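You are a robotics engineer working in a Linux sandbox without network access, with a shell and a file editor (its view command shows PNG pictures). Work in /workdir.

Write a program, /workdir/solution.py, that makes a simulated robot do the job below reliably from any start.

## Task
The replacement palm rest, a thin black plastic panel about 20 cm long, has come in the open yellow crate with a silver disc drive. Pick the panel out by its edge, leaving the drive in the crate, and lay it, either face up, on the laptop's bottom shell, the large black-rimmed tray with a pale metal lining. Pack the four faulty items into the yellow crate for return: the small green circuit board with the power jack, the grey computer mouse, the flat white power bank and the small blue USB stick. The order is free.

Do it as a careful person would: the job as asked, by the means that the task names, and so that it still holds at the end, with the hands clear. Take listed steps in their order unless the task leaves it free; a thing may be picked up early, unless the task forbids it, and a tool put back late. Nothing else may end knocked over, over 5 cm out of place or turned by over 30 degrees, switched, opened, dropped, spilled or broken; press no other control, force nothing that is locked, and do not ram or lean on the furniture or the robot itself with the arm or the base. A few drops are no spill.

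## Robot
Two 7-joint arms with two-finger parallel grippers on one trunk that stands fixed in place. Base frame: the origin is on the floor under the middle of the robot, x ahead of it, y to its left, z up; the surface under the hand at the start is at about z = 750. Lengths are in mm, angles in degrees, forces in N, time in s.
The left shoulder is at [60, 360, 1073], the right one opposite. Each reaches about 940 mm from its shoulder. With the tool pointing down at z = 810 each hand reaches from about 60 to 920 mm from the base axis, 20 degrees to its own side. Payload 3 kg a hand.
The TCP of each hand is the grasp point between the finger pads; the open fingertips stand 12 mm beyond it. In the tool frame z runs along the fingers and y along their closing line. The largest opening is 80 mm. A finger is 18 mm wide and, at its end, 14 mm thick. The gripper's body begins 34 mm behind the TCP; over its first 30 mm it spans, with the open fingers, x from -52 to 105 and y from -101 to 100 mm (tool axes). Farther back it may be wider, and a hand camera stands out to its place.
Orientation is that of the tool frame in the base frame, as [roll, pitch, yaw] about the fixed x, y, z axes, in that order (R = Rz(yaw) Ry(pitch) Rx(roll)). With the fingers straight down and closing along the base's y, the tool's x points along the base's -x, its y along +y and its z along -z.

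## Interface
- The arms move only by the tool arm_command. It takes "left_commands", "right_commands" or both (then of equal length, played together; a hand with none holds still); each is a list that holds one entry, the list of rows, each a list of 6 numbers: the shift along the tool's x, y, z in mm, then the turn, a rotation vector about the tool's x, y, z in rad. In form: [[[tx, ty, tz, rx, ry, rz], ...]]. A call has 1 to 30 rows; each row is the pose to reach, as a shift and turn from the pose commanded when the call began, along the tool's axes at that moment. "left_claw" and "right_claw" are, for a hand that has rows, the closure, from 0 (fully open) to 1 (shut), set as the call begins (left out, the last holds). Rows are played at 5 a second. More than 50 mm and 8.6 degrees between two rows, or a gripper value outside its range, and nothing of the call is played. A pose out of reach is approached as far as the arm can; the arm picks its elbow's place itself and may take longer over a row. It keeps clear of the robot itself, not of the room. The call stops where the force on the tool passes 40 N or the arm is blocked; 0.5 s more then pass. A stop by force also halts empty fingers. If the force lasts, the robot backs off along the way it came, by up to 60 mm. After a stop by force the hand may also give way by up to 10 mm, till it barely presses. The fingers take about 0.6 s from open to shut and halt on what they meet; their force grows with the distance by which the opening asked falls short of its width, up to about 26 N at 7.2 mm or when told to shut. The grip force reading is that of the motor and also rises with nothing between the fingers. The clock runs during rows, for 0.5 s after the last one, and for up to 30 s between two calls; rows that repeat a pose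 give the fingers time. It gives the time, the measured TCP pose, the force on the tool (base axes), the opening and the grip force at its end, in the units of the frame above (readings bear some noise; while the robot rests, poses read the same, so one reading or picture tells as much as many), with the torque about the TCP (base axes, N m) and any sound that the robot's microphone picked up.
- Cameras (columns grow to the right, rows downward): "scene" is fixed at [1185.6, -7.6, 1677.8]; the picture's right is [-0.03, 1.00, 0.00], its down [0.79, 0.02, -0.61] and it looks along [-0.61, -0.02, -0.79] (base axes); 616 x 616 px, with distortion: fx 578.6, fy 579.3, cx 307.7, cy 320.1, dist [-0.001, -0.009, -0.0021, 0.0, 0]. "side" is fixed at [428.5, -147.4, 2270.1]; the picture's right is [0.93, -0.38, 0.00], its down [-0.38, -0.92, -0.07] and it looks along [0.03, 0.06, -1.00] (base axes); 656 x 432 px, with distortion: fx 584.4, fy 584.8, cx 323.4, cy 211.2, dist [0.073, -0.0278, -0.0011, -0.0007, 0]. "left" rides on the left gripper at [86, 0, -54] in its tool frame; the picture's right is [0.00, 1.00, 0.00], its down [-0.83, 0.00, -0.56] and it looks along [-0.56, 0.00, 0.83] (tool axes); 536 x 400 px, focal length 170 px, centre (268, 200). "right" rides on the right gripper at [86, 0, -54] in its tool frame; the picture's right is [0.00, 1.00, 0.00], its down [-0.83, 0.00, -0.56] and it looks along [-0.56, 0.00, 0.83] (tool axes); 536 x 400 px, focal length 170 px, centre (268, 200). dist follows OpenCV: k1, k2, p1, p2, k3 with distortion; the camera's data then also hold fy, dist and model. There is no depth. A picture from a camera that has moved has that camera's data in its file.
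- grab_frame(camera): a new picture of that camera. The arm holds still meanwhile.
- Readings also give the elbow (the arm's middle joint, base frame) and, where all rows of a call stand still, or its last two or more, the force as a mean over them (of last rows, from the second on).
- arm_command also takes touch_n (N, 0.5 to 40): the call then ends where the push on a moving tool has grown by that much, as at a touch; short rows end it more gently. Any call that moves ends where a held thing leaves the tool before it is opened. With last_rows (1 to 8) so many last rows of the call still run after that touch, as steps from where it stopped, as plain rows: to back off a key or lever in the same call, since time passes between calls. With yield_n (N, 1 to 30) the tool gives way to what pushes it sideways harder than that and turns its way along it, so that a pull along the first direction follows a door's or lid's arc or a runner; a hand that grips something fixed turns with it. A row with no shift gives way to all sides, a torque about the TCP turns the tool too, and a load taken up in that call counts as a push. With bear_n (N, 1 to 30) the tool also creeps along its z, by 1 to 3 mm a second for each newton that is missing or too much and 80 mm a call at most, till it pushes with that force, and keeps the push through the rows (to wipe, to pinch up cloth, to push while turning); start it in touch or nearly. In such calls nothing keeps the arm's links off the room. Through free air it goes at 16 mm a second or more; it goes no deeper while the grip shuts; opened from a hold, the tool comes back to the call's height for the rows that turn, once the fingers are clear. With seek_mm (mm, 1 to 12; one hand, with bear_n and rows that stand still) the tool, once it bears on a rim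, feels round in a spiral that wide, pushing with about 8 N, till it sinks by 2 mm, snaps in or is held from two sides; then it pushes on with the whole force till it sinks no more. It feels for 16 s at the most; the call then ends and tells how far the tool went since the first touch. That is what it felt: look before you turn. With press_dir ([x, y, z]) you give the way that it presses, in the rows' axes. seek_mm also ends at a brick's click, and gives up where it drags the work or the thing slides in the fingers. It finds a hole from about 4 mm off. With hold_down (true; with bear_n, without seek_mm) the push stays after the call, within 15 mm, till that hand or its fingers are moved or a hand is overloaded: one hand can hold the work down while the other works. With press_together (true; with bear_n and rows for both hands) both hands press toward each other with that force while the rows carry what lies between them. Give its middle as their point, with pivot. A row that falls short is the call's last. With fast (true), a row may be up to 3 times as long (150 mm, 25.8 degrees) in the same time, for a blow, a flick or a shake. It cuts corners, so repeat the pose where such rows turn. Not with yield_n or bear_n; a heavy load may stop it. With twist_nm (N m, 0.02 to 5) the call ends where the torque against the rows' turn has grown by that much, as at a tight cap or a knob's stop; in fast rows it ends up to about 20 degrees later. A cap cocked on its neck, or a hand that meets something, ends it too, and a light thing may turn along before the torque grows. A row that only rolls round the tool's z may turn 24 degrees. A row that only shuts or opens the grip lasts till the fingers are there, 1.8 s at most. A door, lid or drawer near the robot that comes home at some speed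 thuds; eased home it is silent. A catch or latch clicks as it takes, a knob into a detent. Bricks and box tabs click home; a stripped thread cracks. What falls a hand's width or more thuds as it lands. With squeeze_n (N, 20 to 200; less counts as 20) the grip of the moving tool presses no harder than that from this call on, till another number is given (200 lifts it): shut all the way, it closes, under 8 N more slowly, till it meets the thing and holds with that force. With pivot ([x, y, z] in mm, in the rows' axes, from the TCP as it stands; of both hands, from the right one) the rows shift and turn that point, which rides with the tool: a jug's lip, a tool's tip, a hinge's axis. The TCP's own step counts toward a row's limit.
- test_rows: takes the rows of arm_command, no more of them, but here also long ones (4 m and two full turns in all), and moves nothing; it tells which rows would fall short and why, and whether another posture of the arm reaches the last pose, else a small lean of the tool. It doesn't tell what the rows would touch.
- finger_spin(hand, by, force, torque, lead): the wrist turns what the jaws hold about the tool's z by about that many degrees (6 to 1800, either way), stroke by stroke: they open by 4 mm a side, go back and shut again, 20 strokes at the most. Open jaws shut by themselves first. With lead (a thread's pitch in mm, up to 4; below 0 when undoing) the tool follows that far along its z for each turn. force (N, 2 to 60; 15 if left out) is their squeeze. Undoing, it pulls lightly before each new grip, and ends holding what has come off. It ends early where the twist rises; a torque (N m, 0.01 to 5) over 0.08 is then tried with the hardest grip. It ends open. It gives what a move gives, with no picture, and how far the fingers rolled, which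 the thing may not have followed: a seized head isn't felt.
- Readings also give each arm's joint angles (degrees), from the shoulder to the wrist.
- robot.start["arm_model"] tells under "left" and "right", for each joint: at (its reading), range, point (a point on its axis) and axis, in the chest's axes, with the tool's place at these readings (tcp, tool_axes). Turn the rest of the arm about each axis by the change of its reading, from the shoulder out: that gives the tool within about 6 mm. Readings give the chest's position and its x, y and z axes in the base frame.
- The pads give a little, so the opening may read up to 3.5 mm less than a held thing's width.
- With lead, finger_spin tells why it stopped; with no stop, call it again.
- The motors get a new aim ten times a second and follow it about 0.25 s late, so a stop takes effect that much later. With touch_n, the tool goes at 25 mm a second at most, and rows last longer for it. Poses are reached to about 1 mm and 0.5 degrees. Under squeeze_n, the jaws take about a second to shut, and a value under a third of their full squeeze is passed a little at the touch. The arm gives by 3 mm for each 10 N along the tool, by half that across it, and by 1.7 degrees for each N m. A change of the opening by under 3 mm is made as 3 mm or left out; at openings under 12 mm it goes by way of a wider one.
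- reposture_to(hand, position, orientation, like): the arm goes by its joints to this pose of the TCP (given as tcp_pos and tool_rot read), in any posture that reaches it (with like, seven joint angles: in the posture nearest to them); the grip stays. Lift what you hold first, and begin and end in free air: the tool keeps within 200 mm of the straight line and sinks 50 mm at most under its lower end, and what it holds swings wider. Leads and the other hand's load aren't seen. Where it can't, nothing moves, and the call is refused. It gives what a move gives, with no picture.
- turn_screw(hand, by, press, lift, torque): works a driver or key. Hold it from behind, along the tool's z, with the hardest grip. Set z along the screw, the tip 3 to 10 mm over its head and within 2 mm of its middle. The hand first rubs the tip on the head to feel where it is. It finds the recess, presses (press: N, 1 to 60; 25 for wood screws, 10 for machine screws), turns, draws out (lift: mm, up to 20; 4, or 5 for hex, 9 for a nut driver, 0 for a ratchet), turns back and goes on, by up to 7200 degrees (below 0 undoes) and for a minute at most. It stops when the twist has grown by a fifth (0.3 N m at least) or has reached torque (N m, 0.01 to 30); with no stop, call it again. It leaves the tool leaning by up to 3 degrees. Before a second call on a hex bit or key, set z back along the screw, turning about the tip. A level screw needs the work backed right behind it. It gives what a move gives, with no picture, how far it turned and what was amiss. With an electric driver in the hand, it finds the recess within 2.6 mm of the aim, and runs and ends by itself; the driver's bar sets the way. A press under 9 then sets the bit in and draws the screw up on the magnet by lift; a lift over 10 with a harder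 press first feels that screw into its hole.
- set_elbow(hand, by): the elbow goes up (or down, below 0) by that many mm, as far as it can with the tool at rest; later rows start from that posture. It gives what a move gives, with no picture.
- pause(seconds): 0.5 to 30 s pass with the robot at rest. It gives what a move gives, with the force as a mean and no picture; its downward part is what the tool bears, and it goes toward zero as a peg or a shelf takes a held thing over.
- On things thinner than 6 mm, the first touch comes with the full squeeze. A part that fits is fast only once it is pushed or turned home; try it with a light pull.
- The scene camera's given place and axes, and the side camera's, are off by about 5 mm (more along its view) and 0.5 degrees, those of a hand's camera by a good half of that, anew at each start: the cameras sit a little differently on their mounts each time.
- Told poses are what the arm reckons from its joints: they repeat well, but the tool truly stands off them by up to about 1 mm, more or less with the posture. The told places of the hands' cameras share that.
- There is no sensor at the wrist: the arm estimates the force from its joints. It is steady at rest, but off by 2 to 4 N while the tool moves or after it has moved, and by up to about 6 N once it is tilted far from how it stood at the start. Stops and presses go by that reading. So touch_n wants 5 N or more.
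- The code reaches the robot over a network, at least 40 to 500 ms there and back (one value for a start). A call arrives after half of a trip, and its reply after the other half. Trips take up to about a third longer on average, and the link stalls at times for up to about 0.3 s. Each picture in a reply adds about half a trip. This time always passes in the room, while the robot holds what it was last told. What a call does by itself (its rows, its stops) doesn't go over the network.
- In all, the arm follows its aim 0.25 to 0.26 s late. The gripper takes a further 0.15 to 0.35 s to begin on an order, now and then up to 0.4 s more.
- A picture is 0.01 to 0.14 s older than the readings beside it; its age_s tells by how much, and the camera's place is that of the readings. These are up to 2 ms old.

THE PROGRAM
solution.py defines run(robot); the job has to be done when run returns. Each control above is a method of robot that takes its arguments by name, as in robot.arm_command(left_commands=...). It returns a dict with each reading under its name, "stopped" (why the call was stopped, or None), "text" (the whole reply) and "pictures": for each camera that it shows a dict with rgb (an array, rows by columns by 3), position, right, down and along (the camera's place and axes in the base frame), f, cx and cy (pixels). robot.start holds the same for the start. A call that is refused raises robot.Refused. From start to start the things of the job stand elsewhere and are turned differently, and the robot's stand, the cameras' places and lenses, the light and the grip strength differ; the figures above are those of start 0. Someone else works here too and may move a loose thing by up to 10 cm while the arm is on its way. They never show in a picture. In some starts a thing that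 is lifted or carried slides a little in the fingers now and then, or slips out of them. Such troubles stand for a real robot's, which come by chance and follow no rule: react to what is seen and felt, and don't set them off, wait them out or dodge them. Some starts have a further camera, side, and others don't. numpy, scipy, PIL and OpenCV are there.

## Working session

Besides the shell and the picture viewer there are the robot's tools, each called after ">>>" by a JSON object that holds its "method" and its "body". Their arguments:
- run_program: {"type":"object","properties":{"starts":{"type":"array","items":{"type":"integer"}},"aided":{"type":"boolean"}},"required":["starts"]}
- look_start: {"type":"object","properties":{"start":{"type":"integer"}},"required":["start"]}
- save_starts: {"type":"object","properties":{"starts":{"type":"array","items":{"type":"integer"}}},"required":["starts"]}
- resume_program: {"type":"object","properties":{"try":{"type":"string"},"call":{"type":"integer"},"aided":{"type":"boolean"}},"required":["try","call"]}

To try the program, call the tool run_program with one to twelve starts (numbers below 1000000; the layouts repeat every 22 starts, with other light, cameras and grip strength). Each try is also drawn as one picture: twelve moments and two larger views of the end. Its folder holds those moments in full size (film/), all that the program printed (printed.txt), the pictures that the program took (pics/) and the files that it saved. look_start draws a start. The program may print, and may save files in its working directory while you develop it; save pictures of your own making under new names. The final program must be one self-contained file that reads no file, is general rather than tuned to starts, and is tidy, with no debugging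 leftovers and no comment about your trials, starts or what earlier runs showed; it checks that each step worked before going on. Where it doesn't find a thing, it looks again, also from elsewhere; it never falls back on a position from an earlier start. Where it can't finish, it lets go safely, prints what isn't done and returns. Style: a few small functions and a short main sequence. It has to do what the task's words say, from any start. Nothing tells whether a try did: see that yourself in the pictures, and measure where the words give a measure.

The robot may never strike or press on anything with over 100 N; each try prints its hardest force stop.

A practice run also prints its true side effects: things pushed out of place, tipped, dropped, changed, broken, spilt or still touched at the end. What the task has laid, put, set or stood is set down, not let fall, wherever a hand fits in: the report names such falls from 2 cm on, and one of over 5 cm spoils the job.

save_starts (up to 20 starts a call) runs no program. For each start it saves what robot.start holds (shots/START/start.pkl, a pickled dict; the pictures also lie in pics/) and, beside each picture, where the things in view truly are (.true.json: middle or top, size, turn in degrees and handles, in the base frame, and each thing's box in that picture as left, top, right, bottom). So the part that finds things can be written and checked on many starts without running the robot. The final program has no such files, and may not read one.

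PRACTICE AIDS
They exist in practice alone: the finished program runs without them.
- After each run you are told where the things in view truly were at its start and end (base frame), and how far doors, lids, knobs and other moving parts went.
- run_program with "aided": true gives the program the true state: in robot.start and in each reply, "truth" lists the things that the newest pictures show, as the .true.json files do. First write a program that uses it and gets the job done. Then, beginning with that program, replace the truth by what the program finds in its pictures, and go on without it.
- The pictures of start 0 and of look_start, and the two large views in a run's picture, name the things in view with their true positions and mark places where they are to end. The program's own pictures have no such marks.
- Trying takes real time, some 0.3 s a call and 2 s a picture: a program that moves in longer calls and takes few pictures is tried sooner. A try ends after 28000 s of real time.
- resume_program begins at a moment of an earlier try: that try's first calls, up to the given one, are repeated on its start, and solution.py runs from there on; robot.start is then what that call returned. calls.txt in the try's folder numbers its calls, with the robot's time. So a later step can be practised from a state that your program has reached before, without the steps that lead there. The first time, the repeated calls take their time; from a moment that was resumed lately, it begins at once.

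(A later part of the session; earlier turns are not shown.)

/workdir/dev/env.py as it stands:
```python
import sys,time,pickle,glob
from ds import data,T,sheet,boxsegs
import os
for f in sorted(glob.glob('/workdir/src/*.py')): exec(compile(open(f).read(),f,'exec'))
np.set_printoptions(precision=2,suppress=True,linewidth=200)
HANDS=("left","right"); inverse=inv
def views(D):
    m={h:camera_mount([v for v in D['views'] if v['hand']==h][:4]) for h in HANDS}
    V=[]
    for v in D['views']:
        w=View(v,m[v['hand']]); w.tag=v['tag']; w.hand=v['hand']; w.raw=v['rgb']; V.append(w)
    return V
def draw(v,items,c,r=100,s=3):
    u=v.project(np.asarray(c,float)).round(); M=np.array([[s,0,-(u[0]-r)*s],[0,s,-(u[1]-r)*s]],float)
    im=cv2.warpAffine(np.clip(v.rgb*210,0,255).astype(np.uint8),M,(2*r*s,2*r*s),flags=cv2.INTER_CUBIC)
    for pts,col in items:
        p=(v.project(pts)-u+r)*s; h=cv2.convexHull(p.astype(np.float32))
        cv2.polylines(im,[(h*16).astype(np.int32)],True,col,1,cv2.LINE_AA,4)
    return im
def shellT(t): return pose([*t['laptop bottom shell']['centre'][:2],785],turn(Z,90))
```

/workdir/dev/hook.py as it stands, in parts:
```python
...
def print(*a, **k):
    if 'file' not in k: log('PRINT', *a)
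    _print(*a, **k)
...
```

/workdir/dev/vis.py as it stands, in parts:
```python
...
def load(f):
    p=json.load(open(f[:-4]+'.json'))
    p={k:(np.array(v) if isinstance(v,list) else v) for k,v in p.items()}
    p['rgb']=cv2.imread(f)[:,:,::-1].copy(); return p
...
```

>>> {"method": "run_program", "body": {"starts": [256,257,258,259,260,261,262,263,264,265,266,267]}}

```text
start 256: the program ran to its end; ended at 352 s after 159 calls; force stops 0; side effects: none; picture: runs/069_start256/film.png
truly, at the start (base frame, mm): palm rest middle [410.0, 0.0, 881.0], turned 180.0 degrees; laptop bottom shell middle [781.0, 33.0, 775.0], turned 90.0 degrees; power bank middle [448.0, 549.0, 757.0], turned 44.0 degrees; parts bin middle [446.0, -38.0, 812.0], turned 124.0 degrees; power jack board middle [536.0, 293.0, 757.0], turned -14.0 degrees; computer mouse middle [380.0, -364.0, 769.0], turned -21.0 degrees; usb stick middle [461.0, 204.0, 754.0], turned 92.0 degrees; disc drive eject button middle [427.0, -73.0, 890.0], slid to -0.0 (shut 0.0, open 2.0); disc drive tray middle [402.0, -19.0, 889.0], slid to 0.0 (shut 0.0, open 95.0); disc drive middle [406.0, -8.0, 890.0], turned -173.0 degrees; soldering iron cord middle [782.0, -227.0, 777.0]; tweezers leg middle [602.0, 303.0, 754.0], turned to -0.0 degrees (shut 0.0, open 6.0); tweezers middle [608.0, 306.0, 754.0], turned 90.0 degrees; soldering iron plug middle [665.0, -420.0, 807.0], turned 90.0 degrees; steel parts dish middle [680.0, 350.0, 759.0], turned 86.0 degrees; small plastic cup middle [650.0, 530.0, 772.0], turned 90.0 degrees
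truly, at the end (base frame, mm): palm rest middle [778.0, 20.0, 786.0], turned -179.0 degrees; laptop bottom shell middle [781.0, 32.0, 775.0], turned 90.0 degrees; power bank middle [466.0, -20.0, 789.0], turned 34.0 degrees; parts bin middle [444.0, -34.0, 812.0], turned 124.0 degrees; power jack board middle [463.0, 17.0, 774.0], turned -56.0 degrees; computer mouse middle [446.0, -29.0, 814.0], turned 36.0 degrees; usb stick middle [529.0, -7.0, 763.0], turned 119.0 degrees
truly, parts that move: disc drive eject button slides from 0 (shut) to 2 (open) mm: -0 at the start, -0 to -0 on the way, -0 at the end; disc drive tray slides from 0 (shut) to 95 (open) mm: 0 at the start, 0 to 6.5 on the way, 6.5 at the end; tweezers leg turns from 0 (shut) to 6 (open) degrees: -0 at the start, -0 to -0 on the way, -0 at the end; bench socket switch turns from -14 (shut) to 14 (open) degrees: -14 at the start, -14 to -14 on the way, -14 at the end; fan rotor turns from 0 (shut) to 360 (open) degrees: 0 at the start, 0 to 0 on the way, 0 at the end; bit case lid turns from 0 (shut) to 180 (open) degrees: 180 at the start, 180 to 180 on the way, 180 at the end; multimeter dial turns from 0 (shut) to 120 (open) degrees: 0 at the start, 0 to 0 on the way, 0 at the end
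Setback: the left arm was stopped: stopped in row 4 (left hand): the held thing left the tool; the commanded pose is now the measured one

start 257: the program ran to its end; ended at 470 s after 198 calls; force stops 0; side effects: none; picture: runs/069_start257/film.png
truly, at the start (base frame, mm): palm rest middle [332.0, -98.0, 832.0], turned 179.0 degrees; laptop bottom shell middle [731.0, -67.0, 775.0], turned 90.0 degrees; power bank middle [334.0, 444.0, 757.0], turned -39.0 degrees; parts bin middle [435.0, -191.0, 812.0], turned 179.0 degrees; power jack board middle [356.0, 270.0, 757.0], turned 132.0 degrees; computer mouse middle [442.0, -394.0, 769.0], turned -55.0 degrees; usb stick middle [478.0, 86.0, 754.0], turned -5.0 degrees; disc drive middle [309.0, -109.0, 809.0], turned 179.0 degrees; disc drive tray middle [307.0, -119.0, 804.0], slid to 0.0 (shut 0.0, open 95.0); tweezers leg middle [552.0, 203.0, 754.0], turned to -0.0 degrees (shut 0.0, open 6.0); tweezers middle [558.0, 206.0, 754.0], turned 90.0 degrees; steel parts dish middle [630.0, 250.0, 759.0], turned 86.0 degrees; small plastic cup middle [600.0, 430.0, 772.0], turned 90.0 degrees; foam swab middle [618.0, 484.0, 753.0], turned 1.0 degrees; soldering iron cord middle [732.0, -327.0, 777.0]; laptop display middle [746.0, -81.0, 758.0], turned 90.0 degrees
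truly, at the end (base frame, mm): palm rest middle [731.0, -81.0, 786.0], turned -89.0 degrees; laptop bottom shell middle [731.0, -67.0, 775.0], turned 90.0 degrees; power bank middle [441.0, -193.0, 773.0], turned -92.0 degrees; parts bin middle [441.0, -191.0, 812.0], turned 178.0 degrees; power jack board middle [408.0, -134.0, 765.0], turned 174.0 degrees; computer mouse middle [436.0, -191.0, 800.0], turned 80.0 degrees; usb stick middle [464.0, -120.0, 758.0], turned -159.0 degrees
truly, parts that move: disc drive tray slides from 0 (shut) to 95 (open) mm: 0 at the start, 0 to 0 on the way, 0 at the end; tweezers leg turns from 0 (shut) to 6 (open) degrees: -0 at the start, -0 to -0 on the way, -0 at the end; multimeter dial turns from 0 (shut) to 120 (open) degrees: 0 at the start, 0 to 0 on the way, 0 at the end; bit case lid turns from 0 (shut) to 180 (open) degrees: 180 at the start, 180 to 180 on the way, 180 at the end; bench socket switch turns from -14 (shut) to 14 (open) degrees: -14 at the start, -14 to -14 on the way, -14 at the end; fan rotor turns from 0 (shut) to 360 (open) degrees: 0 at the start, 0 to 0 on the way, 0 at the end; disc drive eject button slides from 0 (shut) to 2 (open) mm: -0 at the start, -0 to -0 on the way, -0 at the end
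The drive is not seen lying in the crate; it is left where it is.
Setback: the circuit board has moved

start 258: the program ran to its end; ended at 452 s after 189 calls; force stops 0; side effects: disc drive was pushed out of place; picture: runs/069_start258/film.png
truly, at the start (base frame, mm): palm rest middle [395.0, -44.0, 832.0], turned -167.0 degrees; laptop bottom shell middle [781.0, -17.0, 775.0], turned 90.0 degrees; power bank middle [360.0, 326.0, 758.0], turned 168.0 degrees; parts bin middle [490.0, 7.0, 812.0], turned 13.0 degrees; power jack board middle [339.0, 133.0, 757.0], turned 98.0 degrees; computer mouse middle [543.0, -450.0, 769.0], turned -105.0 degrees; usb stick middle [464.0, 383.0, 754.0], turned 28.0 degrees; tweezers leg middle [602.0, 253.0, 754.0], turned to -0.0 degrees (shut 0.0, open 6.0); steel parts dish middle [680.0, 300.0, 759.0], turned 86.0 degrees; tweezers middle [608.0, 256.0, 754.0], turned 90.0 degrees; small plastic cup middle [650.0, 480.0, 772.0], turned 90.0 degrees; disc drive middle [359.0, -56.0, 804.0], turned -167.0 degrees; disc drive tray middle [359.0, -67.0, 800.0], slid to 0.0 (shut 0.0, open 95.0); foam swab middle [668.0, 534.0, 753.0], turned 1.0 degrees; modem card middle [828.0, 265.0, 754.0], turned 78.0 degrees; laptop speaker middle [833.0, 224.0, 756.0], turned 105.0 degrees
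truly, at the end (base frame, mm): palm rest middle [782.0, -26.0, 786.0], turned -90.0 degrees; laptop bottom shell middle [781.0, -17.0, 775.0], turned 90.0 degrees; power bank middle [510.0, 7.0, 772.0], turned 104.0 degrees; parts bin middle [509.0, 11.0, 812.0], turned 14.0 degrees; power jack board middle [563.0, -70.0, 761.0], turned -166.0 degrees; computer mouse middle [504.0, 5.0, 801.0], turned -75.0 degrees; usb stick middle [554.0, -41.0, 758.0], turned 14.0 degrees
truly, parts that move: tweezers leg turns from 0 (shut) to 6 (open) degrees: -0 at the start, -0 to -0 on the way, -0 at the end; disc drive tray slides from 0 (shut) to 95 (open) mm: 0 at the start, 0 to 0 on the way, 0 at the end; bit case lid turns from 0 (shut) to 180 (open) degrees: 180 at the start, 180 to 180 on the way, 180 at the end; bench socket switch turns from -14 (shut) to 14 (open) degrees: -14 at the start, -14 to -14 on the way, -14 at the end; fan rotor turns from 0 (shut) to 360 (open) degrees: 0 at the start, 0 to 0 on the way, 0 at the end; multimeter dial turns from 0 (shut) to 120 (open) degrees: 0 at the start, 0 to 0 on the way, 0 at the end; disc drive eject button slides from 0 (shut) to 2 (open) mm: -0 at the start, -0 to -0 on the way, -0 at the end
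The drive is not seen lying in the crate; it is left where it is.

start 259: the program ran to its end; ended at 314 s after 144 calls; force stops 0; side effects: none; picture: runs/069_start259/film.png
truly, at the start (base frame, mm): palm rest middle [360.0, -100.0, 881.0], turned -180.0 degrees; laptop bottom shell middle [731.0, -67.0, 775.0], turned 90.0 degrees; power bank middle [421.0, 464.0, 757.0], turned 20.0 degrees; parts bin middle [381.0, -57.0, 812.0], turned 26.0 degrees; power jack board middle [416.0, 149.0, 757.0], turned 172.0 degrees; computer mouse middle [357.0, -383.0, 769.0], turned -110.0 degrees; usb stick middle [323.0, 130.0, 754.0], turned 40.0 degrees; disc drive eject button middle [377.0, -173.0, 890.0], slid to -0.0 (shut 0.0, open 2.0); disc drive tray middle [352.0, -119.0, 889.0], slid to 0.0 (shut 0.0, open 95.0); disc drive middle [356.0, -108.0, 890.0], turned -173.0 degrees; soldering iron cord middle [732.0, -327.0, 777.0]; soldering iron plug middle [615.0, -520.0, 807.0], turned 90.0 degrees; steel parts dish middle [630.0, 250.0, 759.0], turned 86.0 degrees; laptop display middle [746.0, -81.0, 758.0], turned 90.0 degrees; small plastic cup middle [600.0, 430.0, 772.0], turned 90.0 degrees; display hinge rail middle [791.0, -265.0, 754.0], turned 177.0 degrees
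truly, at the end (base frame, mm): palm rest middle [736.0, -61.0, 783.0], turned -103.0 degrees; laptop bottom shell middle [731.0, -67.0, 775.0], turned 90.0 degrees; power bank middle [377.0, -57.0, 782.0], turned -63.0 degrees; parts bin middle [378.0, -59.0, 812.0], turned 27.0 degrees; power jack board middle [377.0, -131.0, 783.0], turned -152.0 degrees; computer mouse middle [385.0, -55.0, 808.0], turned -59.0 degrees; usb stick middle [385.0, -128.0, 771.0], turned 28.0 degrees
truly, parts that move: disc drive eject button slides from 0 (shut) to 2 (open) mm: -0 at the start, -0 to -0 on the way, -0 at the end; disc drive tray slides from 0 (shut) to 95 (open) mm: 0 at the start, 0 to 0 on the way, 0 at the end; tweezers leg turns from 0 (shut) to 6 (open) degrees: -0 at the start, -0 to -0 on the way, -0 at the end; multimeter dial turns from 0 (shut) to 120 (open) degrees: 0 at the start, 0 to 0 on the way, 0 at the end; bit case lid turns from 0 (shut) to 180 (open) degrees: 180 at the start, 180 to 180 on the way, 180 at the end; bench socket switch turns from -14 (shut) to 14 (open) degrees: -14 at the start, -14 to -14 on the way, -14 at the end; fan rotor turns from 0 (shut) to 360 (open) degrees: 0 at the start, 0 to 0 on the way, 0 at the end

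start 260: the program ran to its end; ended at 345 s after 145 calls; force stops 0; side effects: none; picture: runs/069_start260/film.png
truly, at the start (base frame, mm): palm rest middle [410.0, -50.0, 881.0], turned 180.0 degrees; laptop bottom shell middle [781.0, -17.0, 775.0], turned 90.0 degrees; power bank middle [541.0, 380.0, 758.0], turned -89.0 degrees; parts bin middle [475.0, -33.0, 812.0], turned 63.0 degrees; power jack board middle [360.0, 170.0, 757.0], turned 66.0 degrees; computer mouse middle [472.0, -254.0, 769.0], turned -68.0 degrees; usb stick middle [459.0, 185.0, 754.0], turned -81.0 degrees; disc drive eject button middle [427.0, -123.0, 890.0], slid to -0.0 (shut 0.0, open 2.0); disc drive tray middle [402.0, -69.0, 889.0], slid to 0.0 (shut 0.0, open 95.0); disc drive middle [406.0, -58.0, 890.0], turned -173.0 degrees; tweezers leg middle [602.0, 253.0, 754.0], turned to -0.0 degrees (shut 0.0, open 6.0); tweezers middle [608.0, 256.0, 754.0], turned 90.0 degrees; steel parts dish middle [680.0, 300.0, 759.0], turned 86.0 degrees; soldering iron cord middle [782.0, -277.0, 777.0]; laptop display middle [796.0, -31.0, 758.0], turned 90.0 degrees; soldering iron plug middle [665.0, -470.0, 807.0], turned 90.0 degrees
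truly, at the end (base frame, mm): palm rest middle [780.0, 3.0, 785.0], turned -179.0 degrees; laptop bottom shell middle [781.0, -17.0, 775.0], turned 90.0 degrees; power bank middle [473.0, -41.0, 782.0], turned 152.0 degrees; parts bin middle [473.0, -41.0, 812.0], turned 62.0 degrees; power jack board middle [502.0, -101.0, 774.0], turned 62.0 degrees; computer mouse middle [475.0, -37.0, 809.0], turned -25.0 degrees; usb stick middle [538.0, -48.0, 771.0], turned -118.0 degrees
truly, parts that move: disc drive eject button slides from 0 (shut) to 2 (open) mm: -0 at the start, -0 to -0 on the way, -0 at the end; disc drive tray slides from 0 (shut) to 95 (open) mm: 0 at the start, 0 to 0 on the way, 0 at the end; tweezers leg turns from 0 (shut) to 6 (open) degrees: -0 at the start, -0 to -0 on the way, -0 at the end; bench socket switch turns from -14 (shut) to 14 (open) degrees: -14 at the start, -14 to -14 on the way, -14 at the end; fan rotor turns from 0 (shut) to 360 (open) degrees: 0 at the start, 0 to 0 on the way, 0 at the end; multimeter dial turns from 0 (shut) to 120 (open) degrees: 0 at the start, 0 to 0 on the way, 0 at the end

start 261: the program ran to its end; ended at 452 s after 197 calls; force stops 0; side effects: none; picture: runs/069_start261/film.png
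truly, at the start (base frame, mm): palm rest middle [499.0, -14.0, 834.0], turned 171.0 degrees; laptop bottom shell middle [881.0, 33.0, 775.0], turned 90.0 degrees; power bank middle [552.0, 419.0, 758.0], turned 74.0 degrees; parts bin middle [597.0, -26.0, 812.0], turned -9.0 degrees; power jack board middle [471.0, 266.0, 757.0], turned -43.0 degrees; computer mouse middle [580.0, -432.0, 769.0], turned 68.0 degrees; usb stick middle [608.0, 219.0, 754.0], turned -31.0 degrees; disc drive middle [477.0, -29.0, 811.0], turned 171.0 degrees; disc drive tray middle [475.0, -39.0, 806.0], slid to 0.0 (shut 0.0, open 95.0); soldering iron plug middle [765.0, -420.0, 807.0], turned 90.0 degrees; soldering iron cord middle [882.0, -227.0, 777.0]
truly, at the end (base frame, mm): palm rest middle [884.0, 27.0, 786.0], turned -87.0 degrees; laptop bottom shell middle [881.0, 33.0, 775.0], turned 90.0 degrees; power bank middle [597.0, -66.0, 776.0], turned -99.0 degrees; parts bin middle [603.0, -29.0, 812.0], turned -9.0 degrees; power jack board middle [580.0, -80.0, 763.0], turned -34.0 degrees; computer mouse middle [605.0, -37.0, 799.0], turned 80.0 degrees; usb stick middle [558.0, -102.0, 758.0], turned -40.0 degrees
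truly, parts that move: disc drive tray slides from 0 (shut) to 95 (open) mm: 0 at the start, 0 to 0 on the way, 0 at the end; tweezers leg turns from 0 (shut) to 6 (open) degrees: -0 at the start, -0 to -0 on the way, -0 at the end; fan rotor turns from 0 (shut) to 360 (open) degrees: 0 at the start, 0 to 0 on the way, 0 at the end; bit case lid turns from 0 (shut) to 180 (open) degrees: 180 at the start, 180 to 180 on the way, 180 at the end; multimeter dial turns from 0 (shut) to 120 (open) degrees: 0 at the start, 0 to 0 on the way, 0 at the end; bench socket switch turns from -14 (shut) to 14 (open) degrees: -14 at the start, -14 to -14 on the way, -14 at the end; disc drive eject button slides from 0 (shut) to 2 (open) mm: -0 at the start, -0 to -0 on the way, -0 at the end; board holder jaw slides from 0 (shut) to 60 (open) mm: -0 at the start, -0 to -0 on the way, -0 at the end
The drive is not seen lying in the crate; it is left where it is.

start 262: the program ran to its end; ended at 388 s after 191 calls; force stops 0; side effects: none; picture: runs/069_start262/film.png
truly, at the start (base frame, mm): palm rest middle [410.0, -50.0, 881.0], turned 180.0 degrees; laptop bottom shell middle [781.0, -17.0, 775.0], turned 90.0 degrees; power bank middle [407.0, 338.0, 758.0], turned 48.0 degrees; parts bin middle [405.0, -120.0, 812.0], turned 2.0 degrees; power jack board middle [439.0, 217.0, 757.0], turned 50.0 degrees; computer mouse middle [506.0, -390.0, 769.0], turned 7.0 degrees; usb stick middle [517.0, 44.0, 754.0], turned 135.0 degrees; disc drive tray middle [402.0, -69.0, 889.0], slid to 0.0 (shut 0.0, open 95.0); disc drive middle [406.0, -58.0, 890.0], turned -173.0 degrees; tweezers leg middle [602.0, 253.0, 754.0], turned to -0.0 degrees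 (shut 0.0, open 6.0); tweezers middle [608.0, 256.0, 754.0], turned 90.0 degrees; steel parts dish middle [680.0, 300.0, 759.0], turned 86.0 degrees; small plastic cup middle [650.0, 480.0, 772.0], turned 90.0 degrees; modem card middle [828.0, 265.0, 754.0], turned 78.0 degrees; laptop speaker middle [833.0, 224.0, 756.0], turned 105.0 degrees; soldering iron plug middle [665.0, -470.0, 807.0], turned 90.0 degrees
truly, at the end (base frame, mm): palm rest middle [786.0, -25.0, 786.0], turned -88.0 degrees; laptop bottom shell middle [781.0, -17.0, 775.0], turned 90.0 degrees; power bank middle [405.0, -118.0, 782.0], turned -88.0 degrees; parts bin middle [405.0, -120.0, 812.0], turned 2.0 degrees; power jack board middle [370.0, -180.0, 783.0], turned 0.0 degrees; computer mouse middle [405.0, -118.0, 809.0], turned 88.0 degrees; usb stick middle [371.0, -180.0, 771.0], turned -178.0 degrees
truly, parts that move: disc drive tray slides from 0 (shut) to 95 (open) mm: 0 at the start, 0 to 0 on the way, 0 at the end; tweezers leg turns from 0 (shut) to 6 (open) degrees: -0 at the start, -0 to -0 on the way, -0 at the end; bit case lid turns from 0 (shut) to 180 (open) degrees: 180 at the start, 180 to 180 on the way, 180 at the end; bench socket switch turns from -14 (shut) to 14 (open) degrees: -14 at the start, -14 to -14 on the way, -14 at the end; fan rotor turns from 0 (shut) to 360 (open) degrees: 0 at the start, 0 to 0 on the way, 0 at the end; multimeter dial turns from 0 (shut) to 120 (open) degrees: 0 at the start, 0 to 0 on the way, 0 at the end
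Setback: the fingers came down on something beside the power bank
Setback: the right arm was stopped: stopped in row 4 (right hand): the held thing left the tool; the commanded pose is now the measured one
Setback: the right arm was stopped: stopped in row 10 (right hand): the held thing left the tool; the commanded pose is now the measured one

start 263: the program ran to its end; ended at 353 s after 162 calls; force stops 0; side effects: none; picture: runs/069_start263/film.png
truly, at the start (base frame, mm): palm rest middle [360.0, -100.0, 881.0], turned -180.0 degrees; laptop bottom shell middle [731.0, -67.0, 775.0], turned 90.0 degrees; power bank middle [397.0, 459.0, 757.0], turned -165.0 degrees; parts bin middle [412.0, -129.0, 812.0], turned -88.0 degrees; power jack board middle [376.0, 294.0, 757.0], turned -54.0 degrees; computer mouse middle [374.0, -367.0, 769.0], turned 31.0 degrees; usb stick middle [505.0, 129.0, 754.0], turned 48.0 degrees; tweezers leg middle [552.0, 203.0, 754.0], turned to -0.0 degrees (shut 0.0, open 6.0); tweezers middle [558.0, 206.0, 754.0], turned 90.0 degrees; steel parts dish middle [630.0, 250.0, 759.0], turned 86.0 degrees; small plastic cup middle [600.0, 430.0, 772.0], turned 90.0 degrees; soldering iron cord middle [732.0, -327.0, 777.0]; laptop display middle [746.0, -81.0, 758.0], turned 90.0 degrees; disc drive middle [356.0, -108.0, 890.0], turned -173.0 degrees; disc drive tray middle [352.0, -119.0, 889.0], slid to 0.0 (shut 0.0, open 95.0); foam swab middle [618.0, 484.0, 753.0], turned 1.0 degrees
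truly, at the end (base frame, mm): palm rest middle [731.0, -81.0, 786.0], turned -179.0 degrees; laptop bottom shell middle [731.0, -67.0, 775.0], turned 90.0 degrees; power bank middle [415.0, -126.0, 782.0], turned -178.0 degrees; parts bin middle [412.0, -127.0, 812.0], turned -88.0 degrees; power jack board middle [355.0, -94.0, 783.0], turned -89.0 degrees; computer mouse middle [415.0, -127.0, 809.0], turned 178.0 degrees; usb stick middle [362.0, -92.0, 771.0], turned 93.0 degrees
truly, parts that move: tweezers leg turns from 0 (shut) to 6 (open) degrees: -0 at the start, -0 to -0 on the way, -0 at the end; disc drive tray slides from 0 (shut) to 95 (open) mm: 0 at the start, 0 to 0 on the way, 0 at the end; multimeter dial turns from 0 (shut) to 120 (open) degrees: 0 at the start, 0 to 0 on the way, 0 at the end; bit case lid turns from 0 (shut) to 180 (open) degrees: 180 at the start, 180 to 180 on the way, 180 at the end; bench socket switch turns from -14 (shut) to 14 (open) degrees: -14 at the start, -14 to -14 on the way, -14 at the end; fan rotor turns from 0 (shut) to 360 (open) degrees: 0 at the start, 0 to 0 on the way, 0 at the end
Setback: the power bank has moved

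start 264: the program ran to its end; ended at 399 s after 163 calls; force stops 0; side effects: none; picture: runs/069_start264/film.png
truly, at the start (base frame, mm): palm rest middle [460.0, -50.0, 881.0], turned 180.0 degrees; laptop bottom shell middle [831.0, -17.0, 775.0], turned 90.0 degrees; power bank middle [554.0, 332.0, 758.0], turned -73.0 degrees; parts bin middle [524.0, -16.0, 812.0], turned -130.0 degrees; power jack board middle [392.0, 188.0, 757.0], turned 86.0 degrees; computer mouse middle [456.0, -447.0, 769.0], turned -24.0 degrees; usb stick middle [561.0, 195.0, 754.0], turned 17.0 degrees; disc drive tray middle [452.0, -69.0, 889.0], slid to 0.0 (shut 0.0, open 95.0); disc drive middle [456.0, -58.0, 890.0], turned -173.0 degrees; soldering iron cord middle [832.0, -277.0, 777.0]; soldering iron plug middle [715.0, -470.0, 807.0], turned 90.0 degrees; tweezers leg middle [652.0, 253.0, 754.0], turned to -0.0 degrees (shut 0.0, open 6.0); tweezers middle [658.0, 256.0, 754.0], turned 90.0 degrees; laptop display middle [846.0, -31.0, 758.0], turned 90.0 degrees; display hinge rail middle [891.0, -215.0, 754.0], turned 177.0 degrees; steel parts dish middle [730.0, 300.0, 759.0], turned 86.0 degrees
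truly, at the end (base frame, mm): palm rest middle [826.0, 24.0, 784.0], turned 177.0 degrees; laptop bottom shell middle [831.0, -17.0, 775.0], turned 90.0 degrees; power bank middle [522.0, -18.0, 782.0], turned -40.0 degrees; parts bin middle [521.0, -18.0, 812.0], turned -130.0 degrees; power jack board middle [457.0, -9.0, 777.0], turned 48.0 degrees; computer mouse middle [515.0, -20.0, 808.0], turned -32.0 degrees; usb stick middle [490.0, 36.0, 771.0], turned -131.0 degrees
truly, parts that move: disc drive tray slides from 0 (shut) to 95 (open) mm: 0 at the start, 0 to 0 on the way, 0 at the end; tweezers leg turns from 0 (shut) to 6 (open) degrees: -0 at the start, -0 to -0 on the way, -0 at the end; bit case lid turns from 0 (shut) to 180 (open) degrees: 180 at the start, 180 to 180 on the way, 180 at the end; disc drive eject button slides from 0 (shut) to 2 (open) mm: -0 at the start, -0 to -0 on the way, -0 at the end; fan rotor turns from 0 (shut) to 360 (open) degrees: 0 at the start, 0 to 0 on the way, 0 at the end; multimeter dial turns from 0 (shut) to 120 (open) degrees: 0 at the start, 0 to 0 on the way, 0 at the end; bench socket switch turns from -14 (shut) to 14 (open) degrees: -14 at the start, -14 to -14 on the way, -14 at the end
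Setback: the USB stick has moved

start 265: the program ran to its end; ended at 483 s after 241 calls; force stops 0; side effects: none; picture: runs/069_start265/film.png
truly, at the start (base frame, mm): palm rest middle [361.0, 10.0, 836.0], turned -170.0 degrees; laptop bottom shell middle [731.0, 33.0, 775.0], turned 90.0 degrees; power bank middle [332.0, 395.0, 758.0], turned 157.0 degrees; parts bin middle [400.0, -101.0, 812.0], turned -71.0 degrees; power jack board middle [350.0, 308.0, 757.0], turned 49.0 degrees; computer mouse middle [328.0, -458.0, 769.0], turned -91.0 degrees; usb stick middle [434.0, 271.0, 754.0], turned -21.0 degrees; soldering iron cord middle [732.0, -227.0, 777.0]; laptop display middle [746.0, 19.0, 758.0], turned 90.0 degrees; display hinge rail middle [791.0, -165.0, 754.0], turned 177.0 degrees; soldering iron plug middle [615.0, -420.0, 807.0], turned 90.0 degrees; tweezers middle [558.0, 306.0, 754.0], turned 90.0 degrees; tweezers leg middle [552.0, 303.0, 754.0], turned to -0.0 degrees (shut 0.0, open 6.0); copper braid coil middle [843.0, -183.0, 752.0], turned 90.0 degrees; white aerial wire middle [858.0, -40.0, 762.0]; steel parts dish middle [630.0, 350.0, 759.0], turned 86.0 degrees
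truly, at the end (base frame, mm): palm rest middle [730.0, 27.0, 787.0], turned 179.0 degrees; laptop bottom shell middle [731.0, 33.0, 775.0], turned 90.0 degrees; power bank middle [401.0, -104.0, 789.0], turned 18.0 degrees; parts bin middle [401.0, -104.0, 812.0], turned -72.0 degrees; power jack board middle [409.0, -142.0, 761.0], turned 30.0 degrees; computer mouse middle [404.0, -102.0, 816.0], turned 17.0 degrees; usb stick middle [332.0, -106.0, 758.0], turned -72.0 degrees
truly, parts that move: tweezers leg turns from 0 (shut) to 6 (open) degrees: -0 at the start, -0 to -0 on the way, -0 at the end; disc drive tray slides from 0 (shut) to 95 (open) mm: 0 at the start, 0 to 0 on the way, 0 at the end; bit case lid turns from 0 (shut) to 180 (open) degrees: 180 at the start, 180 to 180 on the way, 180 at the end; fan rotor turns from 0 (shut) to 360 (open) degrees: 0 at the start, 0 to 0 on the way, 0 at the end; bench socket switch turns from -14 (shut) to 14 (open) degrees: -14 at the start, -14 to -14 on the way, -14 at the end; disc drive eject button slides from 0 (shut) to 2 (open) mm: -0 at the start, -0 to -0 on the way, -0 at the end; hinge leaf turns from 0 (shut) to 175 (open) degrees: -0 at the start, -0 to -0 on the way, -0 at the end; multimeter dial turns from 0 (shut) to 120 (open) degrees: 0 at the start, 0 to 0 on the way, 0 at the end
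Setback: the right arm was stopped: stopped in row 6 (right hand): the held thing left the tool; the commanded pose is now the measured one
The drive is not seen lying in the crate; it is left where it is.
Setback: the power bank has moved
Setback: the power bank has moved
Setback: the power bank has moved
Setback: the power bank has moved
Setback: the right arm was stopped: stopped in row 14 (right hand): the held thing left the tool; the commanded pose is now the measured one

start 266: the program ran to its end; ended at 330 s after 143 calls; force stops 0; side effects: none; picture: runs/069_start266/film.png
truly, at the start (base frame, mm): palm rest middle [360.0, -50.0, 881.0], turned 180.0 degrees; laptop bottom shell middle [731.0, -17.0, 775.0], turned 90.0 degrees; power bank middle [434.0, 476.0, 757.0], turned 99.0 degrees; parts bin middle [394.0, -112.0, 812.0], turned 118.0 degrees; power jack board middle [326.0, 148.0, 757.0], turned -44.0 degrees; computer mouse middle [465.0, -319.0, 769.0], turned 131.0 degrees; usb stick middle [514.0, 115.0, 754.0], turned -148.0 degrees; steel parts dish middle [630.0, 300.0, 759.0], turned 86.0 degrees; tweezers leg middle [552.0, 253.0, 754.0], turned to -0.0 degrees (shut 0.0, open 6.0); tweezers middle [558.0, 256.0, 754.0], turned 90.0 degrees; soldering iron cord middle [732.0, -277.0, 777.0]; disc drive middle [356.0, -58.0, 890.0], turned -173.0 degrees; disc drive tray middle [352.0, -69.0, 889.0], slid to 0.0 (shut 0.0, open 95.0); small plastic cup middle [600.0, 480.0, 772.0], turned 90.0 degrees; modem card middle [778.0, 265.0, 754.0], turned 78.0 degrees; laptop speaker middle [783.0, 224.0, 756.0], turned 105.0 degrees
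truly, at the end (base frame, mm): palm rest middle [738.0, -13.0, 782.0], turned 86.0 degrees; laptop bottom shell middle [731.0, -18.0, 775.0], turned 90.0 degrees; power bank middle [393.0, -112.0, 782.0], turned 29.0 degrees; parts bin middle [394.0, -111.0, 812.0], turned 119.0 degrees; power jack board middle [456.0, -113.0, 774.0], turned -61.0 degrees; computer mouse middle [396.0, -114.0, 810.0], turned -145.0 degrees; usb stick middle [465.0, -46.0, 758.0], turned -51.0 degrees
truly, parts that move: tweezers leg turns from 0 (shut) to 6 (open) degrees: -0 at the start, -0 to -0 on the way, -0 at the end; disc drive tray slides from 0 (shut) to 95 (open) mm: 0 at the start, 0 to 0 on the way, 0 at the end; bit case lid turns from 0 (shut) to 180 (open) degrees: 180 at the start, 180 to 180 on the way, 180 at the end; bench socket switch turns from -14 (shut) to 14 (open) degrees: -14 at the start, -14 to -14 on the way, -14 at the end; fan rotor turns from 0 (shut) to 360 (open) degrees: 0 at the start, 0 to 0 on the way, 0 at the end; multimeter dial turns from 0 (shut) to 120 (open) degrees: 0 at the start, 0 to 0 on the way, 0 at the end

start 267: the program ran to its end; ended at 358 s after 142 calls; force stops 0; side effects: none; picture: runs/069_start267/film.png
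truly, at the start (base frame, mm): palm rest middle [460.0, 50.0, 881.0], turned 180.0 degrees; laptop bottom shell middle [831.0, 83.0, 775.0], turned 90.0 degrees; power bank middle [485.0, 436.0, 758.0], turned 167.0 degrees; parts bin middle [518.0, -41.0, 812.0], turned -4.0 degrees; power jack board middle [637.0, 182.0, 757.0], turned -179.0 degrees; computer mouse middle [478.0, -305.0, 769.0], turned 118.0 degrees; usb stick middle [602.0, 253.0, 754.0], turned -142.0 degrees; disc drive tray middle [452.0, 31.0, 889.0], slid to 0.0 (shut 0.0, open 95.0); disc drive middle [456.0, 42.0, 890.0], turned -173.0 degrees; tweezers leg middle [652.0, 353.0, 754.0], turned to -0.0 degrees (shut 0.0, open 6.0); tweezers middle [658.0, 356.0, 754.0], turned 90.0 degrees; steel parts dish middle [730.0, 400.0, 759.0], turned 86.0 degrees; small plastic cup middle [700.0, 580.0, 772.0], turned 90.0 degrees
truly, at the end (base frame, mm): palm rest middle [843.0, 92.0, 782.0], turned 82.0 degrees; laptop bottom shell middle [831.0, 83.0, 775.0], turned 90.0 degrees; power bank middle [519.0, -41.0, 782.0], turned 86.0 degrees; parts bin middle [519.0, -41.0, 812.0], turned -4.0 degrees; power jack board middle [551.0, -103.0, 774.0], turned 176.0 degrees; computer mouse middle [515.0, -40.0, 809.0], turned 86.0 degrees; usb stick middle [480.0, -104.0, 771.0], turned 175.0 degrees
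truly, parts that move: disc drive tray slides from 0 (shut) to 95 (open) mm: 0 at the start, 0 to 0 on the way, 0 at the end; tweezers leg turns from 0 (shut) to 6 (open) degrees: -0 at the start, -0 to -0 on the way, -0 at the end; bench socket switch turns from -14 (shut) to 14 (open) degrees: -14 at the start, -14 to -14 on the way, -14 at the end; disc drive eject button slides from 0 (shut) to 2 (open) mm: -0 at the start, -0 to -0 on the way, -0 at the end; bit case lid turns from 0 (shut) to 180 (open) degrees: 180 at the start, 180 to 180 on the way, 180 at the end; fan rotor turns from 0 (shut) to 360 (open) degrees: 0 at the start, 0 to 0 on the way, 0 at the end; multimeter dial turns from 0 (shut) to 120 (open) degrees: 0 at the start, 0 to 0 on the way, 0 at the end
```

View /workdir/runs/069_start258/film.png

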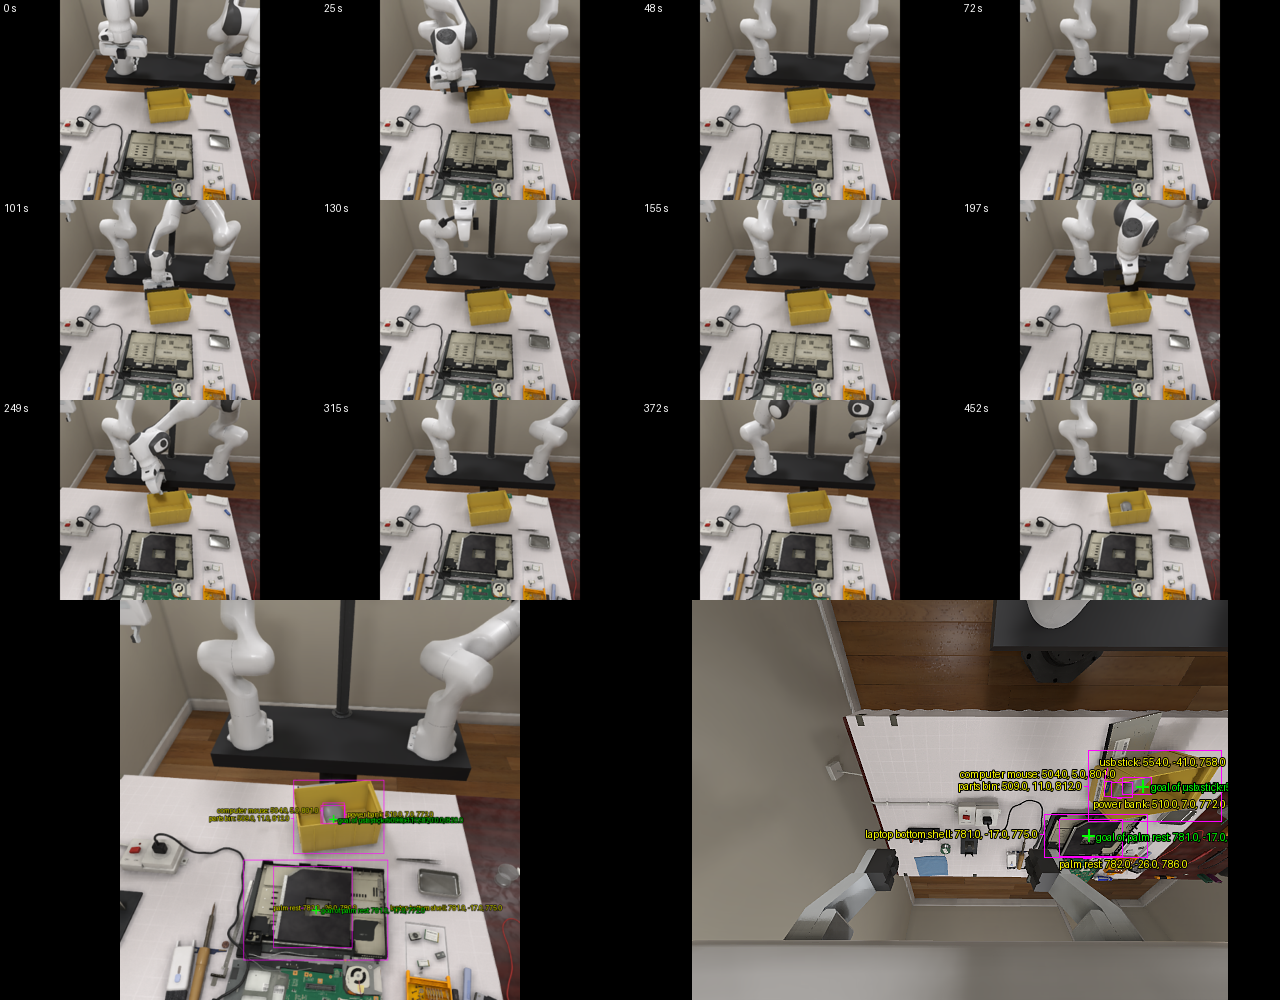

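```bash
cd /workdir; ls runs/069_start258 runs/069_start258/pics | tr '\n' ' '; sed -n 30,75p runs/069_start258/calls.txt | cut -c1-140
```

```text
runs/069_start258: calls.txt film film.png pics printed.txt solution.py  runs/069_start258/pics: 000_left.json 000_left.png 000_right.json 000_right.png 000_scene.json 000_scene.png 000_side.json 000_side.png 005_left.json 005_left.png 007_left.json 007_left.png 011_left.json 011_left.png 016_right.json 016_right.png 019_right.json 019_right.png 022_right.json 022_right.png 025_right.json 025_right.png 028_right.json 028_right.png 031_right.json 031_right.png 036_left.json 036_left.png 040_left.json 040_left.png 043_left.json 043_left.png 046_left.json 046_left.png 051_right.json 051_right.png 073_right.json 073_right.png 077_right.json 077_right.png 079_right.json 079_right.png 085_left.json 085_left.png 088_left.json 088_left.png 091_left.json 091_left.png 093_left.json 093_left.png 099_right.json 099_right.png 123_right.json 123_right.png 128_left.json 128_left.png 131_left.json 131_left.png 133_left.json 133_left.png 136_left.json 136_left.png 138_left.json 138_left.png 140_left.json 140_left.png 144_left.json 144_left.png 151_left.json 151_left.png 159_left.json 159_left.png 161_left.json 161_left.png 167_right.json 167_right.png 173_right.json 173_right.png 180_right.json 180_right.png 186_left.json 186_left.png 193_right.json 193_right.png 197_right.json 197_right.png 207_right.json 207_right.png 209_right.json 209_right.png 212_right.json 212_right.png 218_right.json 218_right.png 227_right.json 227_right.png 30 53.5 s arm_command
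31 56.1 s arm_command
32 56.3 s grab_frame
33 58.9 s arm_command
34 59.2 s grab_frame
35 65.2 s arm_command
36 65.4 s grab_frame
37 67.8 s arm_command
38 72.1 s arm_command
39 76.1 s arm_command
40 76.4 s grab_frame
41 80.8 s arm_command
42 85.3 s arm_command
43 88.8 s reposture_to
44 90.2 s arm_command
45 92.9 s arm_command
46 95.1 s arm_command
47 96.8 s arm_command
48 99.8 s arm_command
49 101.1 s arm_command
50 102.3 s arm_command
51 106.8 s arm_command
52 109.3 s arm_command
53 111.5 s arm_command
54 116.1 s arm_command
55 120.5 s arm_command
56 120.8 s grab_frame
57 122.8 s arm_command
58 125.3 s arm_command
59 125.5 s grab_frame
60 128.1 s arm_command
61 128.4 s grab_frame
62 130.4 s arm_command
63 134.2 s arm_command
64 139.3 s arm_command
65 139.5 s grab_frame
66 141.4 s arm_command
67 144.0 s arm_command
68 144.2 s grab_frame
69 146.8 s arm_command
70 147.0 s grab_frame
71 152.8 s arm_command
72 153.0 s grab_frame
73 155.3 s arm_command
74 159.6 s arm_command
75 163.7 s arm_command
```

```bash
cd /workdir; for r in $(ls runs); do s=${r##*start}; if [ $((s % 22)) = 16 ] && [ -f runs/$r/log.txt ]; then echo == $r; grep -h -e 'truth moved disc drive \[' -e 'truth moved parts bin' runs/$r/log.txt | sed 's/  */ /g' | cut -c1-120 | head -9; fi; done | tail -70; cat dev/x_after.py; python3 - <<'E'
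import json,glob
for s in (1,10,15,16,19):
    t={}
    for f in glob.glob(f'/workdir/shots/{s}/pics/*.true.json'):
        d=json.load(open(f)); d=d if isinstance(d,list) else d.get('truth') or d.get('things') or list(d.values())[0]
        for x in d: t[x['name']]=x
    for n in ('parts bin','palm rest','disc drive'):
        if n in t: print(s,n,{k:t[n][k] for k in ('centre','yaw','tilt','foot_top_z') if k in t[n]})
E
```

```text
== 019_start16
 100.4 134 #48 truth moved disc drive [359.0, -56.0, 804.0] -> [363.0, -56.0, 806.0] -167.0 55
 102.4 136 #49 truth moved disc drive [363.0, -56.0, 806.0] -> [379.0, -53.0, 811.0] -167.0 65
 105.1 140 #51 truth moved disc drive [381.0, -53.0, 811.0] -> [390.0, -50.0, 813.0] -167.0 72
 193.8 228 #85 truth moved disc drive [390.0, -50.0, 813.0] -> [397.0, -49.0, 811.0] -167.0 66
 564.9 591 #279 truth moved parts bin [493.0, 8.0, 812.0] -> [497.0, 9.0, 812.0] 14.0 0
 564.9 591 #279 truth moved disc drive [396.0, -49.0, 811.0] -> [399.0, -48.0, 810.0] -166.0 63
== 028_start82
 117.9 149 #48 truth moved disc drive [359.0, -56.0, 804.0] -> [374.0, -52.0, 810.0] -167.0 62
 119.5 151 #49 truth moved disc drive [374.0, -52.0, 810.0] -> [378.0, -52.0, 811.0] -167.0 65
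 121.0 153 #50 truth moved disc drive [378.0, -52.0, 811.0] -> [381.0, -52.0, 811.0] -167.0 66
 122.7 155 #51 truth moved disc drive [381.0, -52.0, 811.0] -> [389.0, -49.0, 813.0] -167.0 72
 221.3 278 #85 truth moved disc drive [389.0, -49.0, 813.0] -> [395.0, -48.0, 811.0] -167.0 66
 515.6 622 #194 truth moved parts bin [491.0, 8.0, 812.0] -> [495.0, 9.0, 812.0] 13.0 0
== 031_start126
 108.8 190 #49 truth moved parts bin [490.0, 7.0, 812.0] -> [498.0, 9.0, 812.0] 13.0 0
 108.8 190 #49 truth moved disc drive [359.0, -56.0, 804.0] -> [392.0, -49.0, 812.0] -167.0 68
 205.4 329 #85 truth moved disc drive [393.0, -49.0, 812.0] -> [401.0, -48.0, 809.0] -167.0 60
 505.6 680 #224 truth moved parts bin [502.0, 10.0, 812.0] -> [505.0, 11.0, 812.0] 13.0 0
== 032_start148
 99.2 134 #48 truth moved disc drive [359.0, -56.0, 804.0] -> [375.0, -53.0, 810.0] -167.0 63
 100.8 136 #49 truth moved disc drive [375.0, -53.0, 810.0] -> [387.0, -50.0, 812.0] -167.0 70
 195.1 263 #83 truth moved disc drive [387.0, -50.0, 812.0] -> [393.0, -48.0, 810.0] -167.0 63
 419.7 518 #178 truth moved parts bin [492.0, 8.0, 812.0] -> [495.0, 8.0, 812.0] 13.0 0
== 034_start170
 95.7 150 #49 truth moved parts bin [490.0, 7.0, 812.0] -> [495.0, 8.0, 812.0] 13.0 0
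 95.7 150 #49 truth moved disc drive [359.0, -56.0, 804.0] -> [389.0, -49.0, 812.0] -167.0 68
 369.7 505 #162 truth moved disc drive [390.0, -48.0, 812.0] -> [398.0, -46.0, 809.0] -166.0 60
== 049_start60
 99.0 197 #48 truth moved disc drive [359.0, -56.0, 804.0] -> [380.0, -51.0, 811.0] -167.0 66
 100.3 199 #49 truth moved disc drive [380.0, -51.0, 811.0] -> [387.0, -50.0, 813.0] -167.0 71
 187.9 321 #82 truth moved parts bin [490.0, 7.0, 812.0] -> [493.0, 8.0, 812.0] 13.0 0
 191.7 329 #83 truth moved disc drive [388.0, -50.0, 812.0] -> [394.0, -48.0, 810.0] -167.0 64

def run(robot):
    robot = _Rob(robot)
    arms, scene = [Arm(robot, 'left'), Arm(robot, 'right')], Scene()
    arms[0].other, arms[1].other = arms[::-1]
    for arm in arms: arm.park()
    robot.start = dict(robot.start, pictures={h: robot.grab_frame(camera=h)['pictures'][h] for h in ('left', 'right')})
    attempt(survey, arms, scene); scene.panel_taken = True
    _print(_tr('palm rest'))
    print(attempt(move_panel, arms, scene))
    for arm in arms: arm.park()
1 parts bin {'centre': [400.0, -101.0, 812.0], 'yaw': -71.0, 'tilt': 0, 'foot_top_z': [750.0, 875.0]}
1 palm rest {'centre': [361.0, 10.0, 836.0], 'yaw': -170.0, 'tilt': 48, 'foot_top_z': [742.0, 931.0]}
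1 disc drive {'centre': [328.0, 157.0, 756.0], 'yaw': -162.0, 'tilt': 0, 'foot_top_z': [750.0, 763.0]}
10 parts bin {'centre': [548.0, 52.0, 812.0], 'yaw': -178.0, 'tilt': 0, 'foot_top_z': [750.0, 875.0]}
10 palm rest {'centre': [468.0, -41.0, 839.0], 'yaw': -164.0, 'tilt': 84, 'foot_top_z': [750.0, 928.0]}
15 parts bin {'centre': [435.0, -191.0, 812.0], 'yaw': 179.0, 'tilt': 0, 'foot_top_z': [750.0, 875.0]}
15 palm rest {'centre': [332.0, -98.0, 832.0], 'yaw': 179.0, 'tilt': 63, 'foot_top_z': [750.0, 914.0]}
16 parts bin {'centre': [490.0, 7.0, 812.0], 'yaw': 13.0, 'tilt': 0, 'foot_top_z': [750.0, 875.0]}
16 palm rest {'centre': [395.0, -44.0, 832.0], 'yaw': -167.0, 'tilt': 63, 'foot_top_z': [750.0, 913.0]}
16 disc drive {'centre': [359.0, -56.0, 804.0], 'yaw': -167.0, 'tilt': 52, 'foot_top_z': [750.0, 859.0]}
19 parts bin {'centre': [597.0, -26.0, 812.0], 'yaw': -9.0, 'tilt': 0, 'foot_top_z': [750.0, 875.0]}
19 palm rest {'centre': [499.0, -14.0, 834.0], 'yaw': 171.0, 'tilt': 67, 'foot_top_z': [750.0, 919.0]}
19 disc drive {'centre': [477.0, -29.0, 811.0], 'yaw': 171.0, 'tilt': 67, 'foot_top_z': [750.0, 873.0]}
```

```bash
cd /workdir; cat dev/rv.py | head -30; cat dev/x_noop.py; cat runs/069_start258/pics/011_left.json | head -c 600
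```

```text
from env import *
import json,re
def rview(run,name,mount=None,shade=1):
    j=json.load(open(f'/workdir/runs/{run}/pics/{name}.json')); j['rgb']=cv2.imread(f'/workdir/runs/{run}/pics/{name}.png')[:,:,::-1].copy()
    if mount is None:
        L=[l for l in open(f'/workdir/runs/{run}/log.txt') if 'camera_mount' in l]
        mount=np.array(re.findall(r'-?\d+\.\d*',L[int('right' in name)].split('camera_mount')[1]),float)
    v=View(j,mount,shade); v.raw=j['rgb']; v.name=run+'/'+name; return v

def run(robot):
    o = robot.grab_frame(camera='scene')
    for t in o['truth']:
        if 'drive' in t['name'] or 'disc' in t['name'] or t['name'] in ('palm rest', 'parts bin'): _print(t)
    _print({k: v for k, v in o.items() if 'tcp' in k or 'rot' in k})
{"position": [360.6, 91.7, 1158.1], "right": [0.5021, 0.8648, 0.0032], "down": [0.8384, -0.4877, 0.2436], "along": [0.2122, -0.1197, -0.9699], "f": 170.0, "cx": 268.0, "cy": 200.0, "age_s": 0.089}
```

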